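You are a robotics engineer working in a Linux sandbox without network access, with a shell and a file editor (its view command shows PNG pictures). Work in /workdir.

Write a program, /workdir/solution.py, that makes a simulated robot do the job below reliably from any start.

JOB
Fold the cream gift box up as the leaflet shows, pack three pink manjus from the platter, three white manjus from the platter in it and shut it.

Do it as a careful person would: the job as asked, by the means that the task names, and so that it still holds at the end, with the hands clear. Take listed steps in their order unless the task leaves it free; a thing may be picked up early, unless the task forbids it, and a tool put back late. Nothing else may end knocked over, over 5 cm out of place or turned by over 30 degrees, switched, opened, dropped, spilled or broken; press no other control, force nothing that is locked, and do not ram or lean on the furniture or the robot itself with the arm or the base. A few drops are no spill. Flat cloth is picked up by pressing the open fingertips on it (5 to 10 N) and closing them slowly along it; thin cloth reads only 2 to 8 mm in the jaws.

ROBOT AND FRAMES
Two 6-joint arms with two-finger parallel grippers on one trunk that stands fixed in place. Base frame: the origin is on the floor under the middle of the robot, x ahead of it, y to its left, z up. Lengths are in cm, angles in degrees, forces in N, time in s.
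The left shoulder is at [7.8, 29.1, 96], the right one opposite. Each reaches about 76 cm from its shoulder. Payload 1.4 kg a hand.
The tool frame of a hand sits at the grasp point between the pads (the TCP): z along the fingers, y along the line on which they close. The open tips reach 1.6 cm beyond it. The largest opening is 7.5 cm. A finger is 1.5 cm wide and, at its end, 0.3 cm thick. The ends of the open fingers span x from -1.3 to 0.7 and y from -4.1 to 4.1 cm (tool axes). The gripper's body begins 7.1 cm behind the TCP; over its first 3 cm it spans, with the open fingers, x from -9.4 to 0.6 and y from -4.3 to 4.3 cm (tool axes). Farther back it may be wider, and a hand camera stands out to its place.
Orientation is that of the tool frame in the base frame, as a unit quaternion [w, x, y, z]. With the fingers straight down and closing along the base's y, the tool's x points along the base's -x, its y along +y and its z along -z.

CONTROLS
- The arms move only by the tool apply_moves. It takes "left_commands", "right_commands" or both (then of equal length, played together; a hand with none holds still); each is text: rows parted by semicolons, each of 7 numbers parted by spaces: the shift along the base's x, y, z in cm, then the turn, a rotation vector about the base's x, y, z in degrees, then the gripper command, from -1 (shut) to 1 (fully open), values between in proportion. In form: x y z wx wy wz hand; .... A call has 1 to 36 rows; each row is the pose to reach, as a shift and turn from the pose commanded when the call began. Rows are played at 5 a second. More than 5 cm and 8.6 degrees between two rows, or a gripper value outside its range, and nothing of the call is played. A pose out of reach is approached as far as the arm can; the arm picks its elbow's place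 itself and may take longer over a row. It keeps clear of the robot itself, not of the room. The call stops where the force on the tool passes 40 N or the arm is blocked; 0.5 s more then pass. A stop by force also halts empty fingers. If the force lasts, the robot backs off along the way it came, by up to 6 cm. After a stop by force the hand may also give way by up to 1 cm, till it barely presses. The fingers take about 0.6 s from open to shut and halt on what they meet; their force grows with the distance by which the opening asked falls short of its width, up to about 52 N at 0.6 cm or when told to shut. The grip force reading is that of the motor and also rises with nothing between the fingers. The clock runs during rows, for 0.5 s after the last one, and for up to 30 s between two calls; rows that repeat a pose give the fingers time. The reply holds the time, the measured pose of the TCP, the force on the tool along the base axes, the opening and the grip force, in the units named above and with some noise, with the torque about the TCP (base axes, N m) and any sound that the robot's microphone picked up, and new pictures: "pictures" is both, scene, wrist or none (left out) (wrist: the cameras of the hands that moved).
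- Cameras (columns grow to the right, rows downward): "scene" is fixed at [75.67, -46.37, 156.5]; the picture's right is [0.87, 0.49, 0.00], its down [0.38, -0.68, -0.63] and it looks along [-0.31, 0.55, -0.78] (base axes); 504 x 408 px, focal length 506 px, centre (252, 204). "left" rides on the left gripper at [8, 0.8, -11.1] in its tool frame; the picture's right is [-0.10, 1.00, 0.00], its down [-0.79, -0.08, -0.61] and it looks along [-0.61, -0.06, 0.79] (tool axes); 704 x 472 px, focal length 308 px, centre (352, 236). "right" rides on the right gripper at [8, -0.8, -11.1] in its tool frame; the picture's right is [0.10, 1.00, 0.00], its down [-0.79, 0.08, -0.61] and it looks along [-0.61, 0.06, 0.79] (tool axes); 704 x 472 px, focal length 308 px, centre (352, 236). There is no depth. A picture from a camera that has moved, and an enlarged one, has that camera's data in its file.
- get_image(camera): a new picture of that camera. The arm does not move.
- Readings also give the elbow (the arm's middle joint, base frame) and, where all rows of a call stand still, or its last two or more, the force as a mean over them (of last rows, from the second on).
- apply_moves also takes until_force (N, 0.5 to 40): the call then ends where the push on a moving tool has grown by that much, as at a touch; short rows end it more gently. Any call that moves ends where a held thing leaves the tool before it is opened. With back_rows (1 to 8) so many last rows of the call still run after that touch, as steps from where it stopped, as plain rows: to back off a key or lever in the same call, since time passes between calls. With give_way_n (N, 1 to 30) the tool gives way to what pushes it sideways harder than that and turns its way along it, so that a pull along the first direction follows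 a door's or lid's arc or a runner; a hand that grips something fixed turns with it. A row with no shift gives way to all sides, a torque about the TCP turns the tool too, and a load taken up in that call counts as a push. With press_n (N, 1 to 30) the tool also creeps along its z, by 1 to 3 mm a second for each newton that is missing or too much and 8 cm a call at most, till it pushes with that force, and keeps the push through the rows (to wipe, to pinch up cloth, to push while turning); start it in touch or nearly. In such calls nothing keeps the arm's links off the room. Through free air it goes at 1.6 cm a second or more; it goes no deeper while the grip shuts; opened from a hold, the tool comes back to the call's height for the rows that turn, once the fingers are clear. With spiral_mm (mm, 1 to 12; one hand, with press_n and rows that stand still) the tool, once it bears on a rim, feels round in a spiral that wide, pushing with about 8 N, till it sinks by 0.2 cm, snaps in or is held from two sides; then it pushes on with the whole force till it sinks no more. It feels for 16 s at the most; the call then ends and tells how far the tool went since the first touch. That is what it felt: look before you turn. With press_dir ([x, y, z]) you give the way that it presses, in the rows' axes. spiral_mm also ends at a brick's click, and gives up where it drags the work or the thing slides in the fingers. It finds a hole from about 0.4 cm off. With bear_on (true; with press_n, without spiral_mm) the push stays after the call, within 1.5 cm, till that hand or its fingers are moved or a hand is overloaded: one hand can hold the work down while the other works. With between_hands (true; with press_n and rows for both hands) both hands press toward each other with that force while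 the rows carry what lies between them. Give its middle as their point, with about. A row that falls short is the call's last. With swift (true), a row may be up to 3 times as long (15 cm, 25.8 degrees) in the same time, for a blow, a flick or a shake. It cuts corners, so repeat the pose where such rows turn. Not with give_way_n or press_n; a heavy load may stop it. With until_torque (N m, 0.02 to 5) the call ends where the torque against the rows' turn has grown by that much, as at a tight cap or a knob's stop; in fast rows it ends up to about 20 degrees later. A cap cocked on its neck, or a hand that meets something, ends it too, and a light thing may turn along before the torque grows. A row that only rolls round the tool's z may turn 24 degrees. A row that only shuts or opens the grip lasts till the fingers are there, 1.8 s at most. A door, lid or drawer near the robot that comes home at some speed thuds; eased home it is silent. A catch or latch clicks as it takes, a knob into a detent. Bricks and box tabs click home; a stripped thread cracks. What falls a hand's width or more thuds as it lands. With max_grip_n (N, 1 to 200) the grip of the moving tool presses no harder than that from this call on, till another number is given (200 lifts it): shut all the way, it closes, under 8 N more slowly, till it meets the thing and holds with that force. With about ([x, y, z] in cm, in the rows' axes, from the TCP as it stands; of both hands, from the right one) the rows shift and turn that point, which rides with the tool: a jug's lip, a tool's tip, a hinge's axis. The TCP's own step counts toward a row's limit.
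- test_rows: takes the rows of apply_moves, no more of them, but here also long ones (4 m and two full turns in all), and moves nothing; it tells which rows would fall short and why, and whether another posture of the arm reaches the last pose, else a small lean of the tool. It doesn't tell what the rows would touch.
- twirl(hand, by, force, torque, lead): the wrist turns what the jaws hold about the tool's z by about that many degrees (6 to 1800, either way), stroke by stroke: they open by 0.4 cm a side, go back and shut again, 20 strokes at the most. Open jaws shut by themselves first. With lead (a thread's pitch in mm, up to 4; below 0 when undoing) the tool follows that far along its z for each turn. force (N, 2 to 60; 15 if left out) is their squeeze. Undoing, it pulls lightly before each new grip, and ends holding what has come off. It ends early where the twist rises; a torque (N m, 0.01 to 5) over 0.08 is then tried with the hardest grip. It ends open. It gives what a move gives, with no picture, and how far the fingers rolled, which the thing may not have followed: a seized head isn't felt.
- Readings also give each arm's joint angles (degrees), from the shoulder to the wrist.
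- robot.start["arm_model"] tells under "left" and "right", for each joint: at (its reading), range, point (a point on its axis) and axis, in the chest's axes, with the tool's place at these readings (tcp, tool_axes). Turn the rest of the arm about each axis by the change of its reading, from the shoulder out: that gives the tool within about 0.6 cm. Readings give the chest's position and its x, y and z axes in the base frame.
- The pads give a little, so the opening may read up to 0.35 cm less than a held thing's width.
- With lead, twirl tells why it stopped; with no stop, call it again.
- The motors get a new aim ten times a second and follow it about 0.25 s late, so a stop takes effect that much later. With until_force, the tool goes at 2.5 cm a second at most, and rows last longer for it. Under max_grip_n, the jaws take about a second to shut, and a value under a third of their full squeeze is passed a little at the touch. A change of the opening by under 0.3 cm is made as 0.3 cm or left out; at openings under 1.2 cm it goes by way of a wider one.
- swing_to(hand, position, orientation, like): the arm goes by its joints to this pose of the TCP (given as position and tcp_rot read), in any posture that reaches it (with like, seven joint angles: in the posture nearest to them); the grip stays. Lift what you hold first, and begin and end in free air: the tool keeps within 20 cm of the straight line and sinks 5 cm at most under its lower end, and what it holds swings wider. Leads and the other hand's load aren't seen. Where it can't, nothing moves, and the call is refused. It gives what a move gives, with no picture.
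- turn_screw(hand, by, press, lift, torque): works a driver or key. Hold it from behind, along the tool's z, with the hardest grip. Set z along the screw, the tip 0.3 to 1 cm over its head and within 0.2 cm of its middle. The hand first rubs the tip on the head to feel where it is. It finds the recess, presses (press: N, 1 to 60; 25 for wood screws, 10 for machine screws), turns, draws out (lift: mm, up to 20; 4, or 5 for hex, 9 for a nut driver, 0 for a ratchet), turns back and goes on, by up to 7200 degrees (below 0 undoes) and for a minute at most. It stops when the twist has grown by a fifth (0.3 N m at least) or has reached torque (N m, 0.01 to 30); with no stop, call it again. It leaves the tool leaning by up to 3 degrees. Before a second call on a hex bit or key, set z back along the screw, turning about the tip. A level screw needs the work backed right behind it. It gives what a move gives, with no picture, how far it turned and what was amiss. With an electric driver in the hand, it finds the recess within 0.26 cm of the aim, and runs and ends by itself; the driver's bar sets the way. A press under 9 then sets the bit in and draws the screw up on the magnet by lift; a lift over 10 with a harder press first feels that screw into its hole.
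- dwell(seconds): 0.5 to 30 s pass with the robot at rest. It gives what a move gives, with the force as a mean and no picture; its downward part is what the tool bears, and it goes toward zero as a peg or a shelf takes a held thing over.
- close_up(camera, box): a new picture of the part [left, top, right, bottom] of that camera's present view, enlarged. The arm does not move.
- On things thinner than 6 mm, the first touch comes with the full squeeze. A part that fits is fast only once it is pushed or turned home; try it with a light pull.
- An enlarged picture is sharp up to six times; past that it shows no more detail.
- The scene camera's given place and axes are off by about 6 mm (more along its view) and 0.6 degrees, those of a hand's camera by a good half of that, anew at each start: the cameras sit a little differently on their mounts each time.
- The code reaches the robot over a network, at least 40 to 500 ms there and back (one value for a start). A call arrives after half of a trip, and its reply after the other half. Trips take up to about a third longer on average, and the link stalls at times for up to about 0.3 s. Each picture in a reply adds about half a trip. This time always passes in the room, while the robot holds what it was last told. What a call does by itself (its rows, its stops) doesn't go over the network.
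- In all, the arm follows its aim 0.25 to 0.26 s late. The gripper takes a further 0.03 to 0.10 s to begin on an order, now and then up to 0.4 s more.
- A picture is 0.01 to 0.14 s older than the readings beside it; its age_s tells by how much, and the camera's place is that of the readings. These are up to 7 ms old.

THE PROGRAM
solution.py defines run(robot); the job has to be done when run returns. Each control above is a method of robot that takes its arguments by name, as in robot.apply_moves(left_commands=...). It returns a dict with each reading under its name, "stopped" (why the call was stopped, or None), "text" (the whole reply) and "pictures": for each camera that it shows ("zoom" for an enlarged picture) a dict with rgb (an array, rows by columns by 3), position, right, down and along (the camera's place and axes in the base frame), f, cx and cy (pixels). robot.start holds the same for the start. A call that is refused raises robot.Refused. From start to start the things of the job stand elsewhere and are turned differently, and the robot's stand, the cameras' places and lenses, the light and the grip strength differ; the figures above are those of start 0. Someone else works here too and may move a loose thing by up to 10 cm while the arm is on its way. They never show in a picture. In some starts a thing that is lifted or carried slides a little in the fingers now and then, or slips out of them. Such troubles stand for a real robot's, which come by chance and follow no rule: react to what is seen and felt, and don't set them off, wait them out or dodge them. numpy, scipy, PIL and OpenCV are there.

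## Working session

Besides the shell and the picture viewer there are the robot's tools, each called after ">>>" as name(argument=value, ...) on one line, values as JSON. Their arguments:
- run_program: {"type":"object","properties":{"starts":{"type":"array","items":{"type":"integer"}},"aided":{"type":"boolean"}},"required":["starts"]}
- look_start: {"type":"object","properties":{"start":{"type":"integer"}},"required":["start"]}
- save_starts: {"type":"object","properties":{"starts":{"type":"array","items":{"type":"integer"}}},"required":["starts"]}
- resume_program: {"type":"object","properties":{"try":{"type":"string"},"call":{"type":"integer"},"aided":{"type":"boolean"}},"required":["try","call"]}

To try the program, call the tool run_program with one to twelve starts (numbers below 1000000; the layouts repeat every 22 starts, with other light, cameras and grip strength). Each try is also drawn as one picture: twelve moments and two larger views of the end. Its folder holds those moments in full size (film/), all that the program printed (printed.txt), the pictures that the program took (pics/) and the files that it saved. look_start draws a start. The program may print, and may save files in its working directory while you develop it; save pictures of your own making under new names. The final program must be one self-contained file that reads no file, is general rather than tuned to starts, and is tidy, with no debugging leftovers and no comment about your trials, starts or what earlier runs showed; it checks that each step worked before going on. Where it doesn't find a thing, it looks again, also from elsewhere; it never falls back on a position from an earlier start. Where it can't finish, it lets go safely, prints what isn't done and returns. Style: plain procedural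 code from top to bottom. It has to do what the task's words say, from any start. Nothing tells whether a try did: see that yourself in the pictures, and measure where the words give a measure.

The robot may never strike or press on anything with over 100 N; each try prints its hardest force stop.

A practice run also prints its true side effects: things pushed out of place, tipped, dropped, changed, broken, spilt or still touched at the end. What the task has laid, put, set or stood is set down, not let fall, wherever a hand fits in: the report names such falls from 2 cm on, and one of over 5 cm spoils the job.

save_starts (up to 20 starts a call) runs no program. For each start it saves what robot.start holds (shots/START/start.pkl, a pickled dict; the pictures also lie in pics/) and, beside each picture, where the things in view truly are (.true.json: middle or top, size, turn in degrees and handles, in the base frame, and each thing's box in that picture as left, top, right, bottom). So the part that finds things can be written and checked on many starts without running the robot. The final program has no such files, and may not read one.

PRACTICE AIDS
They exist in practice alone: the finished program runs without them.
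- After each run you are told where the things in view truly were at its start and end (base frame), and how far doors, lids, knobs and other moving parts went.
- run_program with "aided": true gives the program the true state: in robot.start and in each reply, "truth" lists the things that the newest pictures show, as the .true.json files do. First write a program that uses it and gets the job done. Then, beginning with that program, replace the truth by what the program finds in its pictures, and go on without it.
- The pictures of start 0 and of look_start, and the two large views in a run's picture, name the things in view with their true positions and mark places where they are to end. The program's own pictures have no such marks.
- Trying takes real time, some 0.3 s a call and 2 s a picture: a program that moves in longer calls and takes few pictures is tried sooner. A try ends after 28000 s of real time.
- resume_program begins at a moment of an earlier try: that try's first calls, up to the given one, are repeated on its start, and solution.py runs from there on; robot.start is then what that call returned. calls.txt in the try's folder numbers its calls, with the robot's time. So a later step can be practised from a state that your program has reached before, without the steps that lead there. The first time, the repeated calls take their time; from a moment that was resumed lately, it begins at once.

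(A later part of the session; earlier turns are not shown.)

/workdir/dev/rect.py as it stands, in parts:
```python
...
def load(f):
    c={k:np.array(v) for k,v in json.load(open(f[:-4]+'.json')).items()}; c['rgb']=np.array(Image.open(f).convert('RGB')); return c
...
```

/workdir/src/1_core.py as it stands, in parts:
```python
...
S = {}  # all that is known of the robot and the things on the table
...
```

>>> run_program(starts=[2,3,4,7,16,18,20,9], aided=true)

```text
start 2: the program ran to its end; ended at 1385 s after 477 calls; force stops 0; side effects: none; picture: runs/080_start2/film.png
truly, at the start (base frame, cm): cream gift box middle [43.3, 12.2, 72.1], turned -40.0 degrees; pink manju middle [55.7, -13.6, 74.2], turned -45.0 degrees; cream gift box inside top [43.4, 12.4, 72.3], turned -40.0 degrees; pink manju middle [61.2, -8.1, 74.2], turned -45.0 degrees; pink manju middle [66.7, -2.6, 74.2], turned -45.0 degrees; white manju middle [72.3, -8.3, 74.2], turned -45.0 degrees; white manju middle [61.3, -19.3, 74.2], turned -45.0 degrees; white manju middle [66.8, -13.8, 74.2], turned -45.0 degrees; cream gift box left front ear middle [27.0, 12.5, 72.1], turned to -0.0 degrees (shut 90.0, open 0.0); cream gift box wall top middle [34.9, 2.2, 72.1], turned to -0.0 degrees (shut 90.0, open 0.0); cream gift box inner wall middle [33.1, 0.0, 72.1], turned to -0.0 degrees (shut 90.0, open 0.0); cream gift box front wall middle [36.8, 4.4, 72.1], turned to -0.0 degrees (shut 90.0, open 0.0); cream gift box left side middle [33.6, 20.4, 72.1], turned to 0.0 degrees (shut 90.0, open 0.0); cream gift box right front ear middle [46.5, -3.8, 72.1], turned to -0.0 degrees (shut 90.0, open 0.0); cream gift box left back ear middle [40.1, 28.2, 72.1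], turned to 0.0 degrees (shut 90.0, open 0.0); cream gift box back wall middle [49.9, 20.1, 72.1], turned to -0.0 degrees (shut 90.0, open 0.0)
truly, at the end (base frame, cm): cream gift box middle [37.2, 8.5, 72.1], turned -46.0 degrees; pink manju middle [35.0, 6.4, 73.7], turned -30.0 degrees; cream gift box inside top [37.3, 8.6, 72.3], turned -46.0 degrees; pink manju middle [38.9, 2.1, 73.7], turned -64.0 degrees; pink manju middle [66.7, -2.6, 74.2], turned -45.0 degrees; white manju middle [72.3, -8.3, 74.2], turned -45.0 degrees; white manju middle [61.3, -19.3, 74.2], turned -45.0 degrees; white manju middle [66.8, -13.8, 74.2], turned -45.0 degrees; cream gift box left lid wing middle [43.6, 28.2, 79.1], turned to 93.7 degrees (shut 90.0, open 0.0); cream gift box left back ear middle [37.3, 18.8, 74.7], turned to 90.1 degrees (shut 90.0, open 0.0); cream gift box lid flap middle [55.3, 26.2, 82.3], turned to 66.0 degrees (shut 90.0, open 0.0); cream gift box left side middle [30.1, 15.8, 74.7], turned to 90.3 degrees (shut 90.0, open 0.0); cream gift box lid middle [50.6, 21.7, 77.2], turned to -0.4 degrees (shut 90.0, open 0.0); cream gift box back wall middle [44.3, 15.5, 73.2], turned to 24.8 degrees (shut 90.0, open 0.0)
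truly, parts that move: cream gift box left front ear turns from 90 (shut) to 0 (open) degrees: -0 at the start, -7.7 to 149.6 on the way, 89.6 at the end; cream gift box wall top turns from 90 (shut) to 0 (open) degrees: -0 at the start, -0 to 80.7 on the way, 79.3 at the end; cream gift box inner wall turns from 90 (shut) to 0 (open) degrees: -0 at the start, -0 to 126.2 on the way, 99.7 at the end; cream gift box front wall turns from 90 (shut) to 0 (open) degrees: -0 at the start, -0 to 90.6 on the way, 89.6 at the end; cream gift box left side turns from 90 (shut) to 0 (open) degrees: 0 at the start, 0 to 138.3 on the way, 90.3 at the end; cream gift box right front ear turns from 90 (shut) to 0 (open) degrees: -0 at the start, -12.6 to 148.8 on the way, 89.6 at the end; cream gift box left back ear turns from 90 (shut) to 0 (open) degrees: 0 at the start, -7.7 to 153.6 on the way, 90.1 at the end; cream gift box back wall turns from 90 (shut) to 0 (open) degrees: -0 at the start, -0.9 to 59.2 on the way, 24.8 at the end
Stopped: could not pack a pink manju. Not done: pack the pink manjus; pack the white manjus; shut the box.

start 3: the program ran to its end; ended at 893 s after 318 calls; force stops 0; side effects: none; picture: runs/080_start3/film.png
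truly, at the start (base frame, cm): cream gift box middle [44.0, 18.0, 72.1], turned -45.0 degrees; pink manju middle [66.7, 4.5, 74.2], turned -45.0 degrees; cream gift box inside top [44.2, 18.2, 72.3], turned -45.0 degrees; pink manju middle [55.7, -6.6, 74.2], turned -45.0 degrees; pink manju middle [61.2, -1.0, 74.2], turned -45.0 degrees; white manju middle [61.3, -12.2, 74.2], turned -45.0 degrees; white manju middle [72.3, -1.2, 74.2], turned -45.0 degrees; white manju middle [66.8, -6.7, 74.2], turned -45.0 degrees; cream gift box left front ear middle [27.8, 19.8, 72.1], turned to -0.0 degrees (shut 90.0, open 0.0); cream gift box wall top middle [34.7, 8.8, 72.1], turned to -0.0 degrees (shut 90.0, open 0.0); cream gift box front wall middle [36.8, 10.8, 72.1], turned to -0.0 degrees (shut 90.0, open 0.0); cream gift box inner wall middle [32.7, 6.8, 72.1], turned to -0.0 degrees (shut 90.0, open 0.0); cream gift box left side middle [35.1, 27.1, 72.1], turned to 0.0 degrees (shut 90.0, open 0.0); cream gift box right front ear middle [45.7, 1.8, 72.1], turned to -0.0 degrees (shut 90.0, open 0.0); cream gift box left back ear middle [42.3, 34.2, 72.1], turned to 0.0 degrees (shut 90.0, open 0.0); cream gift box back wall middle [51.3, 25.2, 72.1], turned to -0.0 degrees (shut 90.0, open 0.0)
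truly, at the end (base frame, cm): cream gift box middle [43.1, 12.1, 72.2], turned -45.0 degrees; pink manju middle [66.7, 4.5, 74.2], turned -45.0 degrees; cream gift box inside top [43.2, 12.2, 72.3], turned -45.0 degrees; pink manju middle [55.7, -6.6, 74.2], turned -45.0 degrees; pink manju middle [61.2, -1.0, 74.2], turned -45.0 degrees; white manju middle [61.3, -12.2, 74.2], turned -45.0 degrees; white manju middle [72.3, -1.2, 74.2], turned -45.0 degrees; white manju middle [66.8, -6.7, 74.2], turned -45.0 degrees; cream gift box left lid wing middle [49.2, 34.6, 72.2], turned to 0.1 degrees (shut 90.0, open 0.0); cream gift box left side middle [35.9, 19.3, 74.7], turned to 88.8 degrees (shut 90.0, open 0.0); cream gift box left back ear middle [43.1, 22.4, 74.8], turned to 90.9 degrees (shut 90.0, open 0.0); cream gift box back wall middle [50.3, 19.3, 72.2], turned to 0.0 degrees (shut 90.0, open 0.0); cream gift box lid middle [57.2, 26.1, 72.2], turned to -0.0 degrees (shut 90.0, open 0.0); cream gift box lid flap middle [63.8, 32.7, 72.1], turned to 0.0 degrees (shut 90.0, open 0.0); cream gift box wall top middle [37.9, 6.9, 77.3], turned to 76.9 degrees (shut 90.0, open 0.0); cream gift box inner wall middle [38.2, 7.2, 74.9], turned to 102.1 degrees (shut 90.0, open 0.0)
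truly, parts that move: cream gift box left front ear turns from 90 (shut) to 0 (open) degrees: -0 at the start, -9.8 to 149.7 on the way, 89.6 at the end; cream gift box wall top turns from 90 (shut) to 0 (open) degrees: -0 at the start, -0 to 82.3 on the way, 76.9 at the end; cream gift box front wall turns from 90 (shut) to 0 (open) degrees: -0 at the start, -0.1 to 90.6 on the way, 89.6 at the end; cream gift box inner wall turns from 90 (shut) to 0 (open) degrees: -0 at the start, -0 to 122.1 on the way, 102.1 at the end; cream gift box left side turns from 90 (shut) to 0 (open) degrees: 0 at the start, 0 to 139.3 on the way, 88.8 at the end; cream gift box right front ear turns from 90 (shut) to 0 (open) degrees: -0 at the start, -10.8 to 148.4 on the way, 87.6 at the end; cream gift box left back ear turns from 90 (shut) to 0 (open) degrees: 0 at the start, -9.7 to 153.7 on the way, 90.9 at the end; cream gift box back wall turns from 90 (shut) to 0 (open) degrees: -0 at the start, -1 to 0.3 on the way, 0 at the end
Stopped: could not lock the front wall. Not done: fold the tray; fold the back wall, the wings and the flap; pack the pink manjus; pack the white manjus; shut the box.

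start 4: the program ran to its end; ended at 1528 s after 591 calls; force stops 0; side effects: none; picture: runs/080_start4/film.png
truly, at the start (base frame, cm): cream gift box middle [34.5, 21.4, 72.1], turned -49.0 degrees; pink manju middle [54.1, -1.1, 74.2], turned -45.0 degrees; cream gift box inside top [34.6, 21.6, 72.3], turned -49.0 degrees; pink manju middle [59.6, 4.5, 74.2], turned -45.0 degrees; pink manju middle [48.6, -6.6, 74.2], turned -45.0 degrees; white manju middle [59.8, -6.7, 74.2], turned -45.0 degrees; white manju middle [54.2, -12.2, 74.2], turned -45.0 degrees; white manju middle [65.3, -1.2, 74.2], turned -45.0 degrees; cream gift box inner wall middle [22.4, 11.1, 72.1], turned to -0.0 degrees (shut 90.0, open 0.0); cream gift box wall top middle [24.6, 12.9, 72.1], turned to -0.0 degrees (shut 90.0, open 0.0); cream gift box front wall middle [26.7, 14.8, 72.1], turned to -0.0 degrees (shut 90.0, open 0.0); cream gift box right front ear middle [35.0, 5.1, 72.1], turned to -0.0 degrees (shut 90.0, open 0.0); cream gift box left front ear middle [18.5, 24.4, 72.1], turned to -0.0 degrees (shut 90.0, open 0.0); cream gift box right side middle [42.8, 11.8, 72.1], turned to 0.0 degrees (shut 90.0, open 0.0); cream gift box left side middle [26.2, 31.1, 72.1], turned to 0.0 degrees (shut 90.0, open 0.0); platter middle [56.9, -3.9, 72.4], turned -45.0 degrees
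truly, at the end (base frame, cm): cream gift box middle [36.4, 9.0, 72.1], turned -45.0 degrees; white manju middle [34.2, 15.8, 73.7], turned 80.0 degrees; white manju middle [43.0, 6.8, 73.7], turned -101.0 degrees; cream gift box left side middle [29.2, 16.1, 74.7], turned to 90.5 degrees (shut 90.0, open 0.0); cream gift box back wall middle [41.9, 14.5, 74.7], turned to 87.3 degrees (shut 90.0, open 0.0); cream gift box lid middle [36.9, 9.5, 77.6], turned to 89.9 degrees (shut 90.0, open 0.0); gift box leaflet middle [69.6, 45.5, 85.3], turned -45.0 degrees
truly, parts that move: cream gift box inner wall turns from 90 (shut) to 0 (open) degrees: -0 at the start, -0 to 126.5 on the way, 97.4 at the end; cream gift box wall top turns from 90 (shut) to 0 (open) degrees: -0 at the start, -0 to 83.6 on the way, 81.7 at the end; cream gift box front wall turns from 90 (shut) to 0 (open) degrees: -0 at the start, -0 to 90.6 on the way, 89.5 at the end; cream gift box right front ear turns from 90 (shut) to 0 (open) degrees: -0 at the start, -10.3 to 147.8 on the way, 89.6 at the end; cream gift box left front ear turns from 90 (shut) to 0 (open) degrees: -0 at the start, -12.3 to 149.3 on the way, 89.6 at the end; cream gift box right side turns from 90 (shut) to 0 (open) degrees: 0 at the start, 0 to 139.6 on the way, 88.8 at the end; cream gift box left side turns from 90 (shut) to 0 (open) degrees: 0 at the start, 0 to 140.5 on the way, 90.5 at the end; cream gift box left back ear turns from 90 (shut) to 0 (open) degrees: 0 at the start, -12.3 to 153.5 on the way, 89.5 at the end
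The box is folded, packed and shut.

start 7: the program ran to its end; ended at 1085 s after 404 calls; force stops 0; side effects: none; picture: runs/080_start7/film.png
truly, at the start (base frame, cm): cream gift box middle [33.8, 19.6, 72.1], turned -45.0 degrees; pink manju middle [45.0, -3.0, 74.2], turned -45.0 degrees; cream gift box inside top [33.9, 19.7, 72.3], turned -45.0 degrees; pink manju middle [50.6, 2.5, 74.2], turned -45.0 degrees; pink manju middle [56.1, 8.0, 74.2], turned -45.0 degrees; white manju middle [61.7, 2.3, 74.2], turned -45.0 degrees; white manju middle [56.2, -3.2, 74.2], turned -45.0 degrees; white manju middle [50.7, -8.7, 74.2], turned -45.0 degrees; cream gift box front wall middle [26.5, 12.4, 72.1], turned to -0.0 degrees (shut 90.0, open 0.0); cream gift box wall top middle [24.5, 10.3, 72.1], turned to -0.0 degrees (shut 90.0, open 0.0); cream gift box inner wall middle [22.5, 8.3, 72.1], turned to -0.0 degrees (shut 90.0, open 0.0); cream gift box right front ear middle [35.5, 3.4, 72.1], turned to -0.0 degrees (shut 90.0, open 0.0); cream gift box right side middle [42.7, 10.6, 72.1], turned to 0.0 degrees (shut 90.0, open 0.0); cream gift box left front ear middle [17.5, 21.3, 72.1], turned to -0.0 degrees (shut 90.0, open 0.0); cream gift box left side middle [24.8, 28.6, 72.1], turned to 0.0 degrees (shut 90.0, open 0.0); cream gift box back wall middle [41.0, 26.8, 72.1], turned to -0.0 degrees (shut 90.0, open 0.0)
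truly, at the end (base frame, cm): cream gift box middle [27.0, 12.7, 72.2], turned -44.0 degrees; pink manju middle [45.0, -3.0, 74.2], turned -45.0 degrees; cream gift box inside top [27.1, 12.8, 72.3], turned -44.0 degrees; pink manju middle [50.6, 2.5, 74.2], turned -45.0 degrees; pink manju middle [56.1, 8.0, 74.2], turned -45.0 degrees; white manju middle [61.7, 2.3, 74.2], turned -45.0 degrees; white manju middle [56.2, -3.2, 74.2], turned -45.0 degrees; white manju middle [50.7, -8.7, 74.2], turned -45.0 degrees; cream gift box left lid wing middle [32.6, 35.4, 72.2], turned to 0.1 degrees (shut 90.0, open 0.0); cream gift box lid flap middle [46.3, 32.9, 74.1], turned to 66.8 degrees (shut 90.0, open 0.0); cream gift box left back ear middle [26.7, 23.0, 74.8], turned to 90.4 degrees (shut 90.0, open 0.0); cream gift box lid middle [40.7, 27.1, 72.1], turned to 0.0 degrees (shut 90.0, open 0.0); cream gift box left side middle [19.6, 19.7, 74.7], turned to 88.9 degrees (shut 90.0, open 0.0); cream gift box back wall middle [34.0, 20.1, 72.2], turned to -0.0 degrees (shut 90.0, open 0.0); gift box leaflet middle [65.7, 49.9, 85.3], turned -44.0 degrees; cream gift box right back ear middle [37.3, 12.9, 74.7], turned to 90.6 degrees (shut 90.0, open 0.0)
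truly, parts that move: cream gift box front wall turns from 90 (shut) to 0 (open) degrees: -0 at the start, -0 to 90.6 on the way, 89.5 at the end; cream gift box wall top turns from 90 (shut) to 0 (open) degrees: -0 at the start, -0 to 81.3 on the way, 80.2 at the end; cream gift box inner wall turns from 90 (shut) to 0 (open) degrees: -0 at the start, -0 to 123.2 on the way, 98.9 at the end; cream gift box right front ear turns from 90 (shut) to 0 (open) degrees: -0 at the start, -12.6 to 146.8 on the way, 89.6 at the end; cream gift box right side turns from 90 (shut) to 0 (open) degrees: 0 at the start, 0 to 140.7 on the way, 89.8 at the end; cream gift box left front ear turns from 90 (shut) to 0 (open) degrees: -0 at the start, -1 to 149.9 on the way, 89.6 at the end; cream gift box left side turns from 90 (shut) to 0 (open) degrees: 0 at the start, 0 to 138.9 on the way, 88.9 at the end; cream gift box back wall turns from 90 (shut) to 0 (open) degrees: -0 at the start, -1 to 0.3 on the way, -0 at the end
Stopped: could not fold the right wing. Not done: fold the back wall, the wings and the flap; pack the pink manjus; pack the white manjus; shut the box.

start 16: the program ran to its end; ended at 1342 s after 497 calls; force stops 0; side effects: none; picture: runs/080_start16/film.png
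truly, at the start (base frame, cm): cream gift box middle [43.3, 13.4, 72.1], turned -60.0 degrees; pink manju middle [61.2, -8.1, 74.2], turned -45.0 degrees; cream gift box inside top [43.4, 13.5, 72.3], turned -60.0 degrees; pink manju middle [66.7, -2.6, 74.2], turned -45.0 degrees; pink manju middle [55.6, -13.6, 74.2], turned -45.0 degrees; white manju middle [66.8, -13.8, 74.2], turned -45.0 degrees; white manju middle [61.3, -19.3, 74.2], turned -45.0 degrees; white manju middle [72.3, -8.3, 74.2], turned -45.0 degrees; cream gift box front wall middle [34.4, 8.3, 72.1], turned to -0.0 degrees (shut 90.0, open 0.0); cream gift box wall top middle [31.9, 6.8, 72.1], turned to -0.0 degrees (shut 90.0, open 0.0); cream gift box inner wall middle [29.5, 5.4, 72.1], turned to -0.0 degrees (shut 90.0, open 0.0); cream gift box left front ear middle [28.0, 19.3, 72.1], turned to -0.0 degrees (shut 90.0, open 0.0); cream gift box left side middle [36.9, 24.4, 72.1], turned to 0.0 degrees (shut 90.0, open 0.0); cream gift box right front ear middle [40.8, -2.7, 72.1], turned to -0.0 degrees (shut 90.0, open 0.0); cream gift box right side middle [49.6, 2.4, 72.1], turned to 0.0 degrees (shut 90.0, open 0.0); cream gift box back wall middle [52.1, 18.5, 72.1], turned to -0.0 degrees (shut 90.0, open 0.0)
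truly, at the end (base frame, cm): cream gift box middle [37.2, 8.6, 72.1], turned -46.0 degrees; pink manju middle [35.0, 6.6, 73.7], turned -155.0 degrees; cream gift box inside top [37.4, 8.7, 72.3], turned -46.0 degrees; pink manju middle [39.2, 2.4, 73.7], turned -102.0 degrees; pink manju middle [55.7, -13.6, 74.2], turned -45.0 degrees; white manju middle [66.8, -13.8, 74.2], turned -45.0 degrees; white manju middle [61.3, -19.3, 74.2], turned -45.0 degrees; white manju middle [72.3, -8.3, 74.2], turned -45.0 degrees; cream gift box left lid wing middle [43.6, 28.4, 79.0], turned to 91.6 degrees (shut 90.0, open 0.0); cream gift box left back ear middle [37.4, 18.9, 74.7], turned to 89.9 degrees (shut 90.0, open 0.0); cream gift box left side middle [30.1, 15.9, 74.7], turned to 90.0 degrees (shut 90.0, open 0.0); cream gift box lid flap middle [55.4, 26.4, 82.1], turned to 67.5 degrees (shut 90.0, open 0.0); cream gift box lid middle [50.7, 21.8, 77.1], turned to -0.6 degrees (shut 90.0, open 0.0); cream gift box back wall middle [44.4, 15.6, 73.2], turned to 24.1 degrees (shut 90.0, open 0.0)
truly, parts that move: cream gift box front wall turns from 90 (shut) to 0 (open) degrees: -0 at the start, -0 to 90.6 on the way, 89.5 at the end; cream gift box wall top turns from 90 (shut) to 0 (open) degrees: -0 at the start, -0 to 88.4 on the way, 86.6 at the end; cream gift box inner wall turns from 90 (shut) to 0 (open) degrees: -0 at the start, -0 to 128.6 on the way, 92.6 at the end; cream gift box left front ear turns from 90 (shut) to 0 (open) degrees: -0 at the start, -9.4 to 149.7 on the way, 89.6 at the end; cream gift box left side turns from 90 (shut) to 0 (open) degrees: 0 at the start, 0 to 139.1 on the way, 90 at the end; cream gift box right front ear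 turns from 90 (shut) to 0 (open) degrees: -0 at the start, -16.8 to 148 on the way, 89.6 at the end; cream gift box right side turns from 90 (shut) to 0 (open) degrees: 0 at the start, 0 to 142.3 on the way, 89.9 at the end; cream gift box back wall turns from 90 (shut) to 0 (open) degrees: -0 at the start, -1 to 59.5 on the way, 24.1 at the end
Stopped: could not pack a pink manju. Not done: pack the pink manjus; pack the white manjus; shut the box.

start 18: the program ran to its end; ended at 1138 s after 390 calls; force stops 0; side effects: none; picture: runs/080_start18/film.png
truly, at the start (base frame, cm): cream gift box middle [43.9, 28.3, 72.1], turned -43.0 degrees; pink manju middle [61.2, 6.0, 74.2], turned -45.0 degrees; cream gift box inside top [44.1, 28.4, 72.3], turned -43.0 degrees; pink manju middle [55.6, 0.5, 74.2], turned -45.0 degrees; pink manju middle [66.7, 11.5, 74.2], turned -45.0 degrees; white manju middle [66.8, 0.4, 74.2], turned -45.0 degrees; white manju middle [72.3, 5.9, 74.2], turned -45.0 degrees; white manju middle [61.3, -5.1, 74.2], turned -45.0 degrees; cream gift box inner wall middle [33.0, 16.7, 72.1], turned to -0.0 degrees (shut 90.0, open 0.0); cream gift box wall top middle [34.9, 18.8, 72.1], turned to -0.0 degrees (shut 90.0, open 0.0); cream gift box front wall middle [36.9, 20.9, 72.1], turned to -0.0 degrees (shut 90.0, open 0.0); cream gift box left front ear middle [27.7, 29.6, 72.1], turned to -0.0 degrees (shut 90.0, open 0.0); cream gift box right front ear middle [46.1, 12.1, 72.1], turned to -0.0 degrees (shut 90.0, open 0.0); cream gift box left side middle [34.7, 37.0, 72.1], turned to 0.0 degrees (shut 90.0, open 0.0); cream gift box right side middle [53.2, 19.6, 72.1], turned to 0.0 degrees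 (shut 90.0, open 0.0); cream gift box back wall middle [50.9, 35.8, 72.1], turned to -0.0 degrees (shut 90.0, open 0.0)
truly, at the end (base frame, cm): cream gift box middle [29.7, 15.4, 72.2], turned -45.0 degrees; pink manju middle [61.2, 6.0, 74.2], turned -45.0 degrees; cream gift box inside top [29.9, 15.5, 72.3], turned -45.0 degrees; pink manju middle [55.6, 0.5, 74.2], turned -45.0 degrees; pink manju middle [66.7, 11.5, 74.2], turned -45.0 degrees; white manju middle [66.8, 0.4, 74.2], turned -45.0 degrees; white manju middle [72.3, 5.9, 74.2], turned -45.0 degrees; white manju middle [61.3, -5.1, 74.2], turned -45.0 degrees; cream gift box left lid wing middle [35.9, 37.9, 72.2], turned to 0.1 degrees (shut 90.0, open 0.0); cream gift box left back ear middle [29.7, 25.7, 74.8], turned to 90.7 degrees (shut 90.0, open 0.0); cream gift box lid flap middle [49.6, 35.1, 74.1], turned to 64.1 degrees (shut 90.0, open 0.0); cream gift box lid middle [43.9, 29.4, 72.1], turned to 0.2 degrees (shut 90.0, open 0.0); cream gift box left side middle [22.5, 22.6, 74.7], turned to 89.0 degrees (shut 90.0, open 0.0); cream gift box back wall middle [37.0, 22.6, 72.2], turned to -0.3 degrees (shut 90.0, open 0.0); cream gift box right back ear middle [40.0, 15.3, 74.7], turned to 91.2 degrees (shut 90.0, open 0.0); cream gift box right lid wing middle [52.3, 21.4, 72.2], turned to 0.1 degrees (shut 90.0, open 0.0)
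truly, parts that move: cream gift box inner wall turns from 90 (shut) to 0 (open) degrees: -0 at the start, -0 to 130.4 on the way, 95.5 at the end; cream gift box wall top turns from 90 (shut) to 0 (open) degrees: -0 at the start, -0 to 85.6 on the way, 83.6 at the end; cream gift box front wall turns from 90 (shut) to 0 (open) degrees: -0 at the start, -1.4 to 90.6 on the way, 89.5 at the end; cream gift box left front ear turns from 90 (shut) to 0 (open) degrees: -0 at the start, -9.1 to 148.8 on the way, 89.6 at the end; cream gift box right front ear turns from 90 (shut) to 0 (open) degrees: -0 at the start, -17.8 to 147.9 on the way, 89.6 at the end; cream gift box left side turns from 90 (shut) to 0 (open) degrees: 0 at the start, 0 to 139 on the way, 89 at the end; cream gift box right side turns from 90 (shut) to 0 (open) degrees: 0 at the start, 0 to 142.7 on the way, 89.8 at the end; cream gift box back wall turns from 90 (shut) to 0 (open) degrees: -0 at the start, -1 to 0.1 on the way, -0.3 at the end
Stopped: could not fold the right wing. Not done: fold the back wall, the wings and the flap; pack the pink manjus; pack the white manjus; shut the box.

start 20: the program ran to its end; ended at 1268 s after 451 calls; force stops 0; side effects: none; picture: runs/080_start20/film.png
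truly, at the start (base frame, cm): cream gift box middle [35.5, 28.2, 72.1], turned -33.0 degrees; pink manju middle [54.1, 6.0, 74.2], turned -45.0 degrees; cream gift box inside top [35.6, 28.4, 72.3], turned -33.0 degrees; pink manju middle [59.6, 11.5, 74.2], turned -45.0 degrees; pink manju middle [48.6, 0.5, 74.2], turned -45.0 degrees; white manju middle [59.8, 0.4, 74.2], turned -45.0 degrees; white manju middle [65.3, 5.9, 74.2], turned -45.0 degrees; white manju middle [54.2, -5.2, 74.2], turned -45.0 degrees; cream gift box front wall middle [30.0, 19.6, 72.1], turned to -0.0 degrees (shut 90.0, open 0.0); cream gift box wall top middle [28.4, 17.2, 72.1], turned to -0.0 degrees (shut 90.0, open 0.0); cream gift box inner wall middle [26.9, 14.8, 72.1], turned to -0.0 degrees (shut 90.0, open 0.0); cream gift box left front ear middle [19.3, 26.4, 72.1], turned to -0.0 degrees (shut 90.0, open 0.0); cream gift box right front ear middle [40.7, 12.7, 72.1], turned to -0.0 degrees (shut 90.0, open 0.0); cream gift box left side middle [24.8, 35.1, 72.1], turned to 0.0 degrees (shut 90.0, open 0.0); cream gift box right side middle [46.2, 21.4, 72.1], turned to 0.0 degrees (shut 90.0, open 0.0); cream gift box back wall middle [41.0, 36.8, 72.1], turned to -0.0 degrees (shut 90.0, open 0.0)
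truly, at the end (base frame, cm): cream gift box middle [27.1, 12.0, 72.1], turned -44.0 degrees; pink manju middle [54.1, 6.0, 74.2], turned -45.0 degrees; cream gift box inside top [27.2, 12.2, 72.3], turned -44.0 degrees; pink manju middle [59.6, 11.5, 74.2], turned -45.0 degrees; pink manju middle [48.6, 0.5, 74.2], turned -45.0 degrees; white manju middle [59.8, 0.4, 74.2], turned -45.0 degrees; white manju middle [65.3, 5.9, 74.2], turned -45.0 degrees; white manju middle [54.2, -5.2, 74.2], turned -45.0 degrees; cream gift box left lid wing middle [32.8, 34.7, 72.2], turned to 0.2 degrees (shut 90.0, open 0.0); cream gift box lid flap middle [46.4, 32.0, 74.1], turned to 69.5 degrees (shut 90.0, open 0.0); cream gift box left back ear middle [26.9, 22.4, 74.8], turned to 90.7 degrees (shut 90.0, open 0.0); cream gift box lid middle [40.9, 26.3, 72.1], turned to -0.0 degrees (shut 90.0, open 0.0); cream gift box left side middle [19.7, 19.2, 74.7], turned to 88.8 degrees (shut 90.0, open 0.0); cream gift box back wall middle [34.2, 19.4, 72.1], turned to -0.0 degrees (shut 90.0, open 0.0); cream gift box right back ear middle [37.4, 12.2, 74.7], turned to 90.8 degrees (shut 90.0, open 0.0); cream gift box right lid wing middle [49.5, 18.4, 72.2], turned to 1.3 degrees (shut 90.0, open 0.0)
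truly, parts that move: cream gift box front wall turns from 90 (shut) to 0 (open) degrees: -0 at the start, -0 to 90.5 on the way, 89.5 at the end; cream gift box wall top turns from 90 (shut) to 0 (open) degrees: -0 at the start, -0 to 81 on the way, 79 at the end; cream gift box inner wall turns from 90 (shut) to 0 (open) degrees: -0 at the start, -0 to 127.2 on the way, 100 at the end; cream gift box left front ear turns from 90 (shut) to 0 (open) degrees: -0 at the start, -1 to 148.9 on the way, 89.6 at the end; cream gift box right front ear turns from 90 (shut) to 0 (open) degrees: -0 at the start, -9.2 to 148 on the way, 89.6 at the end; cream gift box left side turns from 90 (shut) to 0 (open) degrees: 0 at the start, 0 to 139.9 on the way, 88.8 at the end; cream gift box right side turns from 90 (shut) to 0 (open) degrees: 0 at the start, 0 to 139 on the way, 89.7 at the end; cream gift box back wall turns from 90 (shut) to 0 (open) degrees: -0 at the start, -1 to 0.2 on the way, -0 at the end
Stopped: could not fold the right wing. Not done: fold the back wall, the wings and the flap; pack the pink manjus; pack the white manjus; shut the box.

start 9: the program ran to its end; ended at 1065 s after 404 calls; force stops 0; side effects: none; picture: runs/080_start9/film.png
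truly, at the start (base frame, cm): cream gift box middle [37.3, 16.7, 72.1], turned -44.0 degrees; pink manju middle [48.6, -6.6, 74.2], turned -45.0 degrees; cream gift box inside top [37.4, 16.8, 72.3], turned -44.0 degrees; pink manju middle [59.6, 4.5, 74.2], turned -45.0 degrees; pink manju middle [54.1, -1.1, 74.2], turned -45.0 degrees; white manju middle [59.8, -6.7, 74.2], turned -45.0 degrees; white manju middle [65.3, -1.2, 74.2], turned -45.0 degrees; white manju middle [54.2, -12.2, 74.2], turned -45.0 degrees; cream gift box left front ear middle [21.0, 18.1, 72.1], turned to -0.0 degrees (shut 90.0, open 0.0); cream gift box front wall middle [30.2, 9.3, 72.1], turned to -0.0 degrees (shut 90.0, open 0.0); cream gift box left side middle [28.1, 25.5, 72.1], turned to 0.0 degrees (shut 90.0, open 0.0); cream gift box wall top middle [28.2, 7.2, 72.1], turned to -0.0 degrees (shut 90.0, open 0.0); cream gift box inner wall middle [26.2, 5.2, 72.1], turned to -0.0 degrees (shut 90.0, open 0.0); cream gift box left back ear middle [35.2, 32.8, 72.1], turned to 0.0 degrees (shut 90.0, open 0.0); cream gift box back wall middle [44.4, 24.0, 72.1], turned to -0.0 degrees (shut 90.0, open 0.0); cream gift box right front ear middle [39.3, 0.5, 72.1], turned to -0.0 degrees (shut 90.0, open 0.0)
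truly, at the end (base frame, cm): cream gift box middle [42.6, 11.9, 72.2], turned -45.0 degrees; pink manju middle [48.6, -6.6, 74.2], turned -45.0 degrees; cream gift box inside top [42.7, 12.0, 72.3], turned -45.0 degrees; pink manju middle [59.6, 4.5, 74.2], turned -45.0 degrees; pink manju middle [54.1, -1.1, 74.2], turned -45.0 degrees; white manju middle [59.8, -6.7, 74.2], turned -45.0 degrees; white manju middle [65.3, -1.2, 74.2], turned -45.0 degrees; white manju middle [54.2, -12.2, 74.2], turned -45.0 degrees; cream gift box left lid wing middle [48.5, 34.5, 72.2], turned to 0.1 degrees (shut 90.0, open 0.0); cream gift box left back ear middle [42.3, 22.4, 75.0], turned to 90.6 degrees (shut 90.0, open 0.0); cream gift box left side middle [35.1, 19.3, 74.7], turned to 83.0 degrees (shut 90.0, open 0.0); cream gift box left front ear middle [32.0, 12.0, 75.0], turned to 88.3 degrees (shut 90.0, open 0.0); cream gift box lid middle [56.6, 26.1, 72.2], turned to -0.0 degrees (shut 90.0, open 0.0); cream gift box back wall middle [49.8, 19.2, 72.2], turned to 0.0 degrees (shut 90.0, open 0.0); gift box leaflet middle [69.1, 47.2, 85.3], turned -46.0 degrees; cream gift box lid flap middle [63.1, 32.6, 72.2], turned to 0.1 degrees (shut 90.0, open 0.0)
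truly, parts that move: cream gift box left front ear turns from 90 (shut) to 0 (open) degrees: -0 at the start, -10.8 to 149.1 on the way, 88.3 at the end; cream gift box front wall turns from 90 (shut) to 0 (open) degrees: -0 at the start, -0 to 90.6 on the way, 21.3 at the end; cream gift box left side turns from 90 (shut) to 0 (open) degrees: 0 at the start, 0 to 139.8 on the way, 83 at the end; cream gift box wall top turns from 90 (shut) to 0 (open) degrees: -0 at the start, -0 to 62.1 on the way, 33.7 at the end; cream gift box inner wall turns from 90 (shut) to 0 (open) degrees: -0 at the start, -0 to 123.9 on the way, 71.9 at the end; cream gift box left back ear turns from 90 (shut) to 0 (open) degrees: 0 at the start, -10.8 to 153.6 on the way, 90.6 at the end; cream gift box back wall turns from 90 (shut) to 0 (open) degrees: -0 at the start, -1 to 10.2 on the way, 0 at the end; cream gift box right front ear turns from 90 (shut) to 0 (open) degrees: -0 at the start, -9.4 to 147.3 on the way, 87.2 at the end
Stopped: could not lock the front wall. Not done: fold the tray; fold the back wall, the wings and the flap; pack the pink manjus; pack the white manjus; shut the box.
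```

```bash
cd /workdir
for k in 2 16; do echo == $k; awk '/crease the back wall/{f=1} f' runs/080_start$k/log.txt | grep -v '   @' | cut -c1-170 | head -42; done
```

```text
== 2
 > crease the back wall l c0.0 robot1.4 p[-10. -2. 7.] z[0. 0.4] 
 = [331] look u19.3 v32.2 -45 q0.81 e[-0. -0.1] 0 rfe83 lfe84/90 wt50 bw25
 > pack r c0.1 manjus1.7 p[29. -3. 7.] z[0.1 0.2] r c0.1 iw1.6 p[0. -3. 7.] z[-0. 0.2] 
   food 335 right [] []
Trying to pack a pink manju: the manju is not where it was
 = [341] look u19.3 v32.2 -45 q0.81 e[-0. -0.1] 0 lfe88 wt53
 > pack r c0.3 manjus1.7 p[29. -3. 7.] z[0.1 0.2] r c0.4 iw1.0 p[0. -3. 7.] z[-0.1 0.2] 
   food 345 right [] []
Trying to pack a pink manju: the manju is not where it was
 = [351] look u19.3 v32.2 -45 q0.80 e[-0. -0.1] 0 wt56
 > move the box l c0.0 base2.9 p[-10. 3. 7.] z[0. 0.] 
[357] moved L [-9.8 2.5 3.3] e[-0.3 -0.2 -0.1] F[-1. -0. 0.] g0.2 ls=90 lbe=90 bw=25 llw=94 box[1.  0.2]0
 = [360] look u19.7 v31.9 -45 q0.82 e[-0. -0.1] 0 wt53
 > pack r c0.6 manjus1.9 p[29. 5. 7.] z[0.1 0.4] r c0.5 iw0.7 p[-0. -3. 7.] z[-0.1 0.5] 
   food 364 right [0.1] [6.]
[367] down R [28.4 5.6 1.4] e[-0.3 0.1 -0.2] F[0. -1. 1.] g7.0 rbe=90 box[0.6 0.6]0
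[368] grip R [28.6 5.4 1.1] e[-0.1 -0.1 -0.5] F[-1. 1. 2.] g4.5  box[0.6 0.6]0
[373] set R [0. -2.8 0.7] e[0.2 -0.3 -0.3] F[-0. -1. 0.] g4.5  box[0.6 0.6]0
   food 376 right [] []
 = [378] look u19.7 v31.9 -45 q0.81 e[-0. -0.1] 0 wt56
 > pack r c0.6 manjus2.5 p[28. -3. 7.] z[0. 0.] r c0.3 iw0.5 p[6. -3. 7.] z[0. 0.] 
   food 382 right [] []
Trying to pack a pink manju: the manju is not where it was
 = [388] look u19.7 v31.9 -45 q0.81 e[-0. -0.1] 0
 > pack r c0.9 manjus4.0 p[29. -3. 7.] z[0. 0.] r c0.6 iw0.5 p[6. -3. 7.] z[0. 0.] 
   food 392 right [0.2] [7.]
[396] down R [29.1 -2.6 1.4] e[-0.1 0. -0.1] F[-0. -1. 0.] g7.0  box[0.6 0.6]0
[397] grip R [29.1 -2.8 0.8] e[-0.2 -0.2 -0.7] F[1. 4. 1.] g4.5  box[0.6 0.6]0
[401] set R [6. -3.4 0.3] e[-0.2 -0.2 -0.2] F[0. 0. 0.] g4.5  box[0.6 0.6]0
   food 404 right [0.2] [5.]
 = [406] look u19.7 v31.7 -46 q0.82 e[-0. -0.1] -0 rfe88 wt59
 > pack r c0.6 manjus2.0 p[29. 14. 7.] z[0.2 0.7] r c0.6 fw2.1 p[-0. 4. 7.] z[-0.1 0.7] 
   food 410 right [] []
Trying to pack a pink manju: the manju is not where it was
 = [416] look u19.7 v31.7 -46 q0.81 e[-0. -0.1] -0 rfe84 wt56
 > pack r c0.7 manjus2.0 p[29. 14. 7.] z[0.2 0.7] r c0.7 manjus2.1 p[0. 4. 7.] z[0.1 0.7] 
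   food 420 right [] []
Trying to pack a pink manju: the manju is not where it was
 = [426] look u19.6 v31.7 -46 q0.81 e[-0. -0.1] -0
 > pack r c0.9 platter1.4 p[28. 14. 7.] z[-0.1 0.7] r c1.0 wt1.6 p[-0. 4. 7.] z[-0.1 0.7] 
   food 430 right [] []
Trying to pack a pink manju: the manju is not where it was
== 16
 > crease the back wall l c0.2 llw1.4 p[-10. -1. 8.] z[0. 0.2] 
 = [340] look u19.2 v32.1 -45 q0.76 e[-0.2 0. ] -1 lfe104/90 wt63 bw25
 > pack r c0.2 manjus1.9 p[29. -2. 7.] z[0.1 0.3] r c0.3 lfe1.2 p[0. -3. 7.] z[0. 0.3] 
   food 344 right [] []
Trying to pack a pink manju: the manju is not where it was
 = [350] look u19.3 v32.1 -45 q0.76 e[-0.2 0. ] -1
 > pack r c0.4 manjus1.9 p[29. -2. 7.] z[0.1 0.3] r c0.3 lfe0.8 p[-0. -3. 7.] z[-0. 0.3] 
   food 354 right [] []
Trying to pack a pink manju: the manju is not where it was
 = [360] look u19.3 v32.1 -45 q0.76 e[-0.2 0. ] -1
 > move the box l c0.0 base2.9 p[-10. 3. 7.] z[0. 0.] 
[366] moved L [-9.6 2.7 3.1] e[-0.2 -0.2 -0.3] F[-2. -0. 0.] g0.2 bw=24 lbe=90 llw=92 rbe=90 box[1.  0.3]0
 = [369] look u19.7 v32.2 -45 q0.75 e[-0.2 -0. ] -1
 > pack l c0.9 manjus1.1 p[29. 6. 7.] z[0.6 0.3] l c1.2 l1.5 p[0. -3. 7.] z[0.1 -0.6] 
   food 373 left [0.2] [6.]
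[377] down L [28.7 4.9 1.2] e[-0.3 -0.2 -0.2] F[-3. 0. -0.] g7.0  box[0.6 0.2]-1
[378] grip L [29.1 5. 1.6] e[0.1 -0.2 0.1] F[-4. 0. 0.] g4.5  box[0.6 0.2]-1
[383] set L [-0. -3.4 1.3] e[-0.3 0.1 -0.3] F[-0. 0. 0.] g4.5  box[0.6 0.2]-1
   food 386 left [0.] [6.]
 = [388] look u19.7 v32.2 -45 q0.77 e[-0.2 -0.1] -1 lfe103/90
 > pack r c0.3 manjus2.0 p[29. -2. 7.] z[0.2 0.4] r c0.3 ls0.1 p[-6. -3. 7.] z[-0.1 0.4] 
   food 392 right [] []
Trying to pack a pink manju: the manju is not where it was
 = [398] look u19.7 v32.2 -45 q0.76 e[-0.2 -0.1] -1 lfe103/90
 > pack r c0.4 manjus1.9 p[29. -2. 7.] z[0.1 0.3] r c0.3 ls0.1 p[-6. -3. 7.] z[-0.1 0.3] 
   food 402 right [] []
Trying to pack a pink manju: the manju is not where it was
 = [408] look u19.7 v32.2 -45 q0.77 e[-0.2 -0.1] -1 lfe103/90
 > pack l c0.8 table2.2 p[29. 13. 7.] z[0.6 0.4] l c1.2 iw0.3 p[6. -3. 7.] z[0.6 -0.3] 
   food 412 left [0.4] [5.]
[415] down L [29. 13.4 1.8] e[-0. -0.3 0.2] F[-3. -1. 1.] g7.0  box[0.6 0.2]-1
[416] grip L [29. 13.5 1.5] e[0. -0.1 -0.1] F[2. -0. 1.] g4.5  box[0.6 0.2]-1
[421] set L [6.2 -3.2 1.2] e[-0.3 -0.1 -0.3] F[0. 1. 1.] g4.5  box[0.6 0.2]-1
   food 424 left [0.2] [6.]
 = [426] look u19.7 v32.2 -45 q0.76 e[-0.2 -0.1] -1
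 > pack r c0.3 manjus2.0 p[29. -2. 7.] z[0.2 0.4] r c0.3 ls0.1 p[-6. -3. 7.] z[-0.1 0.4] 
   food 430 right [] []
Trying to pack a pink manju: the manju is not where it was
 = [436] look u19.7 v32.2 -45 q0.76 e[-0.2 -0.1] -1
 > pack r c0.4 manjus2.4 p[29. -2. 7.] z[0.2 0.3] r c0.3 ls0.1 p[-6. -3. 7.] z[-0.1 0.3] 
   food 440 right [] []
Trying to pack a pink manju: the manju is not where it was
```

```bash
cd /workdir; for k in 7 18 20; do echo == $k; awk '/fold the tuck flap/{f=1} f' runs/080_start$k/log.txt | grep -v '   @\|food\|off \|reset ' | cut -c1-170 | head -18; done; for k in 2 4 16; do echo == $k; awk '/fold the right wing/{f=1} /fold the left wing/{f=0} f' runs/080_start$k/log.txt | grep -v '   @\|food\|off \|reset ' | cut -c1-170 | head -8; done
```

```text
== 7
 > fold the tuck flap l c0.0 leaflet5.3 p[3. 29. 3.] z[0. -0.1] r c1.8 lbe0.5 p[-0. 17. 0.] z[0.1 0.6] ap0.6
[298] up L [3. 27. 2.3] e[0. -0.4 -0.4] F[-0. 12. 1.] g6.6 lf=31 box[1.1 0.8]0
[301] over L [2.9 23.9 3. ] e[-0.1 -0.3 0.2] F[1. 3. -0.] g3.7 lf=113 box[1.1 0.8]0
 = [308] look u9.3 v28.2 -45 q0.80 e[-0.1 -0.1] 0 lf69
 > fold the right wing l c0.0 lf3.2 p[12. 19. 3.] z[-0.1 0. ] r c2.3 robot0.4 p[-4. 20. 0.] z[0.2 0.7] ap-0.0
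   # 314 stopped in row 14 (right hand): the arm was blocked (hand on something outside); the commanded pose is now the measured one
Trying to fold the right wing: the move ended early: stopped in row 14 (right hand): the arm was blocked (hand on something outside); the commanded pose is now the measur
   # 318 right hand out of reach, approached as far as the arm can: row 8 (row 8: the arm would meet the robot's body; short by 0.4 cm and 0.0 degrees)
 = [322] look u9.4 v27.3 -44 q0.81 e[-0.1 -0.1] 0 rfe88 rlw-0
 > fold the right wing l c0.2 lf3.2 p[12. 19. 3.] z[-0.1 0. ] r c2.4 robot0.2 p[-5. 20. 0.] z[0.2 0.7] ap-0.2
   # 328 stopped in row 15 (right hand): the arm was blocked (hand on something outside); the commanded pose is now the measured one
Trying to fold the right wing: the move ended early: stopped in row 15 (right hand): the arm was blocked (hand on something outside); the commanded pose is now the measur
   # 332 right hand out of reach, approached as far as the arm can: row 4 (row 4: the arm would meet the robot's body; short by 0.6 cm and 0.0 degrees)
   # 333 right hand out of reach, approached as far as the arm can: row 1 (row 1: the arm would meet the robot's body; short by 0.9 cm and 0.0 degrees)
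   # 334 right hand out of reach, approached as far as the arm can: row 1 (row 1: the arm would meet the robot's body; short by 1.0 cm and 0.0 degrees)
   # 335 right hand out of reach, approached as far as the arm can: row 1 (row 1: the arm would meet the robot's body; short by 1.0 cm and 0.0 degrees)
   # 336 right hand out of reach, approached as far as the arm can: row 1 (row 1: the arm would meet the robot's body; short by 1.0 cm and 0.0 degrees)
 = [340] look u9.4 v26.1 -43 q0.80 e[-0.1 -0.2] -0 rlw-0
== 18
 > fold the tuck flap l c2.0 lf6.4 p[-6. 29. 3.] z[0.2 -0.1] r c2.4 rbe1.1 p[-3. 19. 0.] z[-0.2 0.7] ap1.2
Trying to fold the tuck flap: the left hand is held up
 = [316] look u9.4 v31.6 -45 q0.74 e[-0.1 -0. ] 0 lfe83/90 lf-1
 > fold the tuck flap l c2.0 lf6.4 p[-6. 29. 3.] z[0.2 -0.1] r c2.6 rbe1.1 p[-3. 19. 0.] z[-0.2 0.7] ap1.2
   # 322 stopped in row 15 (right hand): the arm was blocked; the commanded pose is now the measured one
Trying to fold the tuck flap: the move ended early: stopped in row 15 (right hand): the arm was blocked; the commanded pose is now the measured one
 = [329] look u9.6 v30.1 -45 q0.74 e[-0. -0.1] -0 lfe84/90 fw90 lf-1
 > move the box l c0.0 base2.9 p[10. 3. 7.] z[0. 0.] 
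[335] moved L [9.7 4.1 3.1] e[-0.3 -0.2 -0.3] F[-1. -0. -0.] g0.2  box[0.2 1.6]-0
 = [338] look u8.9 v31.4 -45 q0.76 e[-0.1 -0.1] -0 lfe86/90
 > fold the tuck flap l c0.6 lf7.0 p[0. 29. 3.] z[-0. -0.1] r c1.7 rbe0.1 p[6. 18. 0.] z[-0.1 0.6] ap-0.2
[346] up L [0. 27.2 2.1] e[0. -0.2 -0.6] F[-1. 11. 1.] g6.6 lf=27 box[0.9 0.2]-0
[349] over L [0.1 24.1 3. ] e[0.1 -0.2 0.2] F[-0. 3. 1.] g4.0 lf=107 box[0.9 0.2]-0
 = [355] look u9.0 v31.6 -44 q0.78 e[-0.1 -0.1] 0 lfe84/90 lf68/64
 > fold the right wing l c1.0 lf4.3 p[12. 19. 3.] z[-0.1 0.1] r c2.5 robot-0.3 p[-4. 15. 0.] z[-0. 0.7] ap0.8
Trying to fold the right wing: the left hand is held up
 = [372] look u8.8 v31.5 -44 q0.72 e[-0.1 -0.1] -0 lfe84/90 fw81 wt52 rlw-0
Trying to fold the right wing: no room to fold the right wing
== 20
 > fold the tuck flap l c0.0 lf6.9 p[3. 29. 3.] z[0. -0.1] r c2.1 base1.7 p[0. 18. 0.] z[0.3 0.7] ap0.9
[338] up L [3. 27.1 2. ] e[0. -0.4 -0.7] F[0. 12. 0.] g6.6 ls=89 lf=28 box[1.  0.5]0
[341] over L [3. 23.6 3.2] e[-0. -0.6 0.3] F[1. 4. 2.] g3.8 lf=116 box[1.  0.5]0
 = [348] look u9.2 v28.4 -45 q0.79 e[-0.1 -0.1] 0 lfe85/90 lf72
 > fold the right wing l c0.0 lf3.1 p[12. 19. 3.] z[-0.1 0. ] r c2.3 robot0.5 p[-4. 20. 0.] z[0.2 0.7] ap0.2
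   # 356 stopped in row 12 (right hand): the arm was blocked (hand on something outside); the commanded pose is now the measured one
Trying to fold the right wing: the move ended early: stopped in row 12 (right hand): the arm was blocked (hand on something outside); the commanded pose is now the measur
 = [368] look u9.6 v27.5 -44 q0.78 e[-0. -0.1] 0 rfe85 lfe80 rlw0
 > fold the right wing l c0.0 lf3.2 p[12. 19. 3.] z[-0.1 0. ] r c2.5 robot0.0 p[-4. 19. 0.] z[-0. 0.7] ap-0.0
   # 374 stopped in row 15 (right hand): the arm was blocked (hand on something outside); the commanded pose is now the measured one
Trying to fold the right wing: the move ended early: stopped in row 15 (right hand): the arm was blocked (hand on something outside); the commanded pose is now the measur
 = [382] look u9.8 v26.4 -44 q0.78 e[-0.1 -0.1] -0 lfe85 wt56 rlw1
 > move the box l c0.0 base2.9 p[10. 3. 7.] z[0. 0.] 
[388] moved L [10. 4.1 3.1] e[0. -0.2 -0.3] F[1. -0. -2.] g0.2  box[0.6 2. ]-1
 = [391] look u9.3 v27.9 -45 q0.74 e[-0.1 -0.1] -0
 > fold the right wing l c0.5 lf3.2 p[12. 19. 3.] z[-0.1 0. ] r c2.7 robot0.3 p[-4. 19. 0.] z[0.2 0.7] ap0.2
   # 397 stopped in row 15 (right hand): the arm was blocked (hand on something outside); the commanded pose is now the measured one
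Trying to fold the right wing: the move ended early: stopped in row 15 (right hand): the arm was blocked (hand on something outside); the commanded pose is now the measur
== 2
 > fold the right wing l c0.0 lf3.2 p[12. 19. 3.] z[-0.1 0. ] r c2.5 lbe1.4 p[-4. 17. 0.] z[-0. 0.7] ap0.2
[284] up L [9.4 19.1 2.4] e[-0.6 0.1 -0.3] F[12. 1. 1.] g6.6 lf=66 rlw=32 box[0.4 0.5]0
[287] over L [4.6 19. 1.5] e[-0.9 0. -0.3] F[2. 0. 3.] g3.8 rlw=156 box[0.4 0.6]0
 = [294] look u9.3 v28.5 -45 q0.79 e[-0. -0.1] 0 rlw97/94 lf70/66
== 4
 > fold the right wing l c0.0 lf3.4 p[12. 19. 3.] z[-0.1 0. ] r c2.3 robot0.6 p[-5. 19. 0.] z[0.2 0.7] ap-0.3
[298] up L [9.7 18.9 2.1] e[-0.3 -0.1 -0.6] F[12. -2. 0.] g6.7 lf=62 rlw=27 box[0.1 0.4]-0
[301] over L [5. 18.9 1.5] e[-0.6 -0.1 -0.3] F[3. -2. 3.] g3.9 rlw=156 box[0.1 0.4]-0
 = [308] look u9.4 v28.6 -45 q0.79 e[-0. -0.1] -0 wt50 rlw96/93
== 16
 > fold the right wing l c0.0 lf3.3 p[12. 19. 3.] z[-0.1 0. ] r c2.5 robot0.3 p[-7. 18. 0.] z[-0.1 0.7] ap1.5
[293] up L [9.5 18.9 2. ] e[-0.5 -0.1 -0.7] F[13. 0. -0.] g6.6 bw=-0 lf=68 rlw=24 box[0.3 0.4]-0
[296] over L [5.1 19. 1.5] e[-0.4 0. -0.2] F[3. 1. 4.] g3.8 rlw=148 box[0.2 0.4]-0
 = [303] look u9.1 v28.2 -45 q0.72 e[-0.1 0.1] -0 rbe90 rlw92/88
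```

```bash
cd /workdir; ls runs/080_start7 | grep -v '^[vf]_\|state_' ; sed -n '313,316p' runs/080_start7/calls.txt | cut -c1-900; sed -n '1,3p' runs/080_start7/calls.txt | cut -c1-300
```

```text
cal_41.pkl
calls.txt
film
film.png
log.txt
pics
printed.txt
solution.py
313 872.4 s apply_moves
314 876.4 s apply_moves
315 878.0 s apply_moves
316 878.9 s swing_to
1 3.2 s apply_moves
2 5.2 s apply_moves
3 5.3 s get_image
```

```bash
cd /workdir; cat > dev/load.py <<'EOF'
import sys,os,pickle,glob,numpy as np,cv2
os.makedirs('/tmp/dry',exist_ok=True); os.chdir('/tmp/dry')
G={'DRY':False}; src=''.join(open(f).read() for f in sorted(glob.glob('/workdir/src/[1-6]*.py'))); exec(compile(src,'src','exec'),G); S=G['S']
G['seen']=G['seen_food']=G['debug']=G['show']=lambda *a,**k:None
def full(v):
    v=dict(v); v['tone']=cv2.GaussianBlur(np.log(v['rgb'][..., ::2] + np.float32(20)), (0, 0), 0.8); return v
np.set_printoptions(precision=2, suppress=True, linewidth=200)
EOF
cat > /tmp/t.py <<'EOF'
exec(open('/workdir/dev/load.py').read())
tiles=[]
for r,n in (('080_start2',335),('080_start2',364),('080_start2',382),('080_start2',410),('080_start16',344),('080_start16',373)):
    d=pickle.load(open(f'/workdir/runs/{r}/f_{n}.pkl','rb')); S.update(d['S']); v=full(d['view'])
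    im=v['rgb'].copy()
    for m in S['manjus']:
        if (m['at']-v['eye'])@v['axes'][:,2]>3:
            for x,y in G['project'](v,G['manju_edges'](v,m['at'])[0]): cv2.circle(im,(int(x),int(y)),1,(0,255,0),-1)
    tiles.append(im[:400,100:600])
cv2.imwrite('/tmp/a.png',np.vstack([np.hstack(tiles[:3]),np.hstack(tiles[3:])])[...,::-1])
EOF
python3 /tmp/t.py
```

```text
(no output)
```

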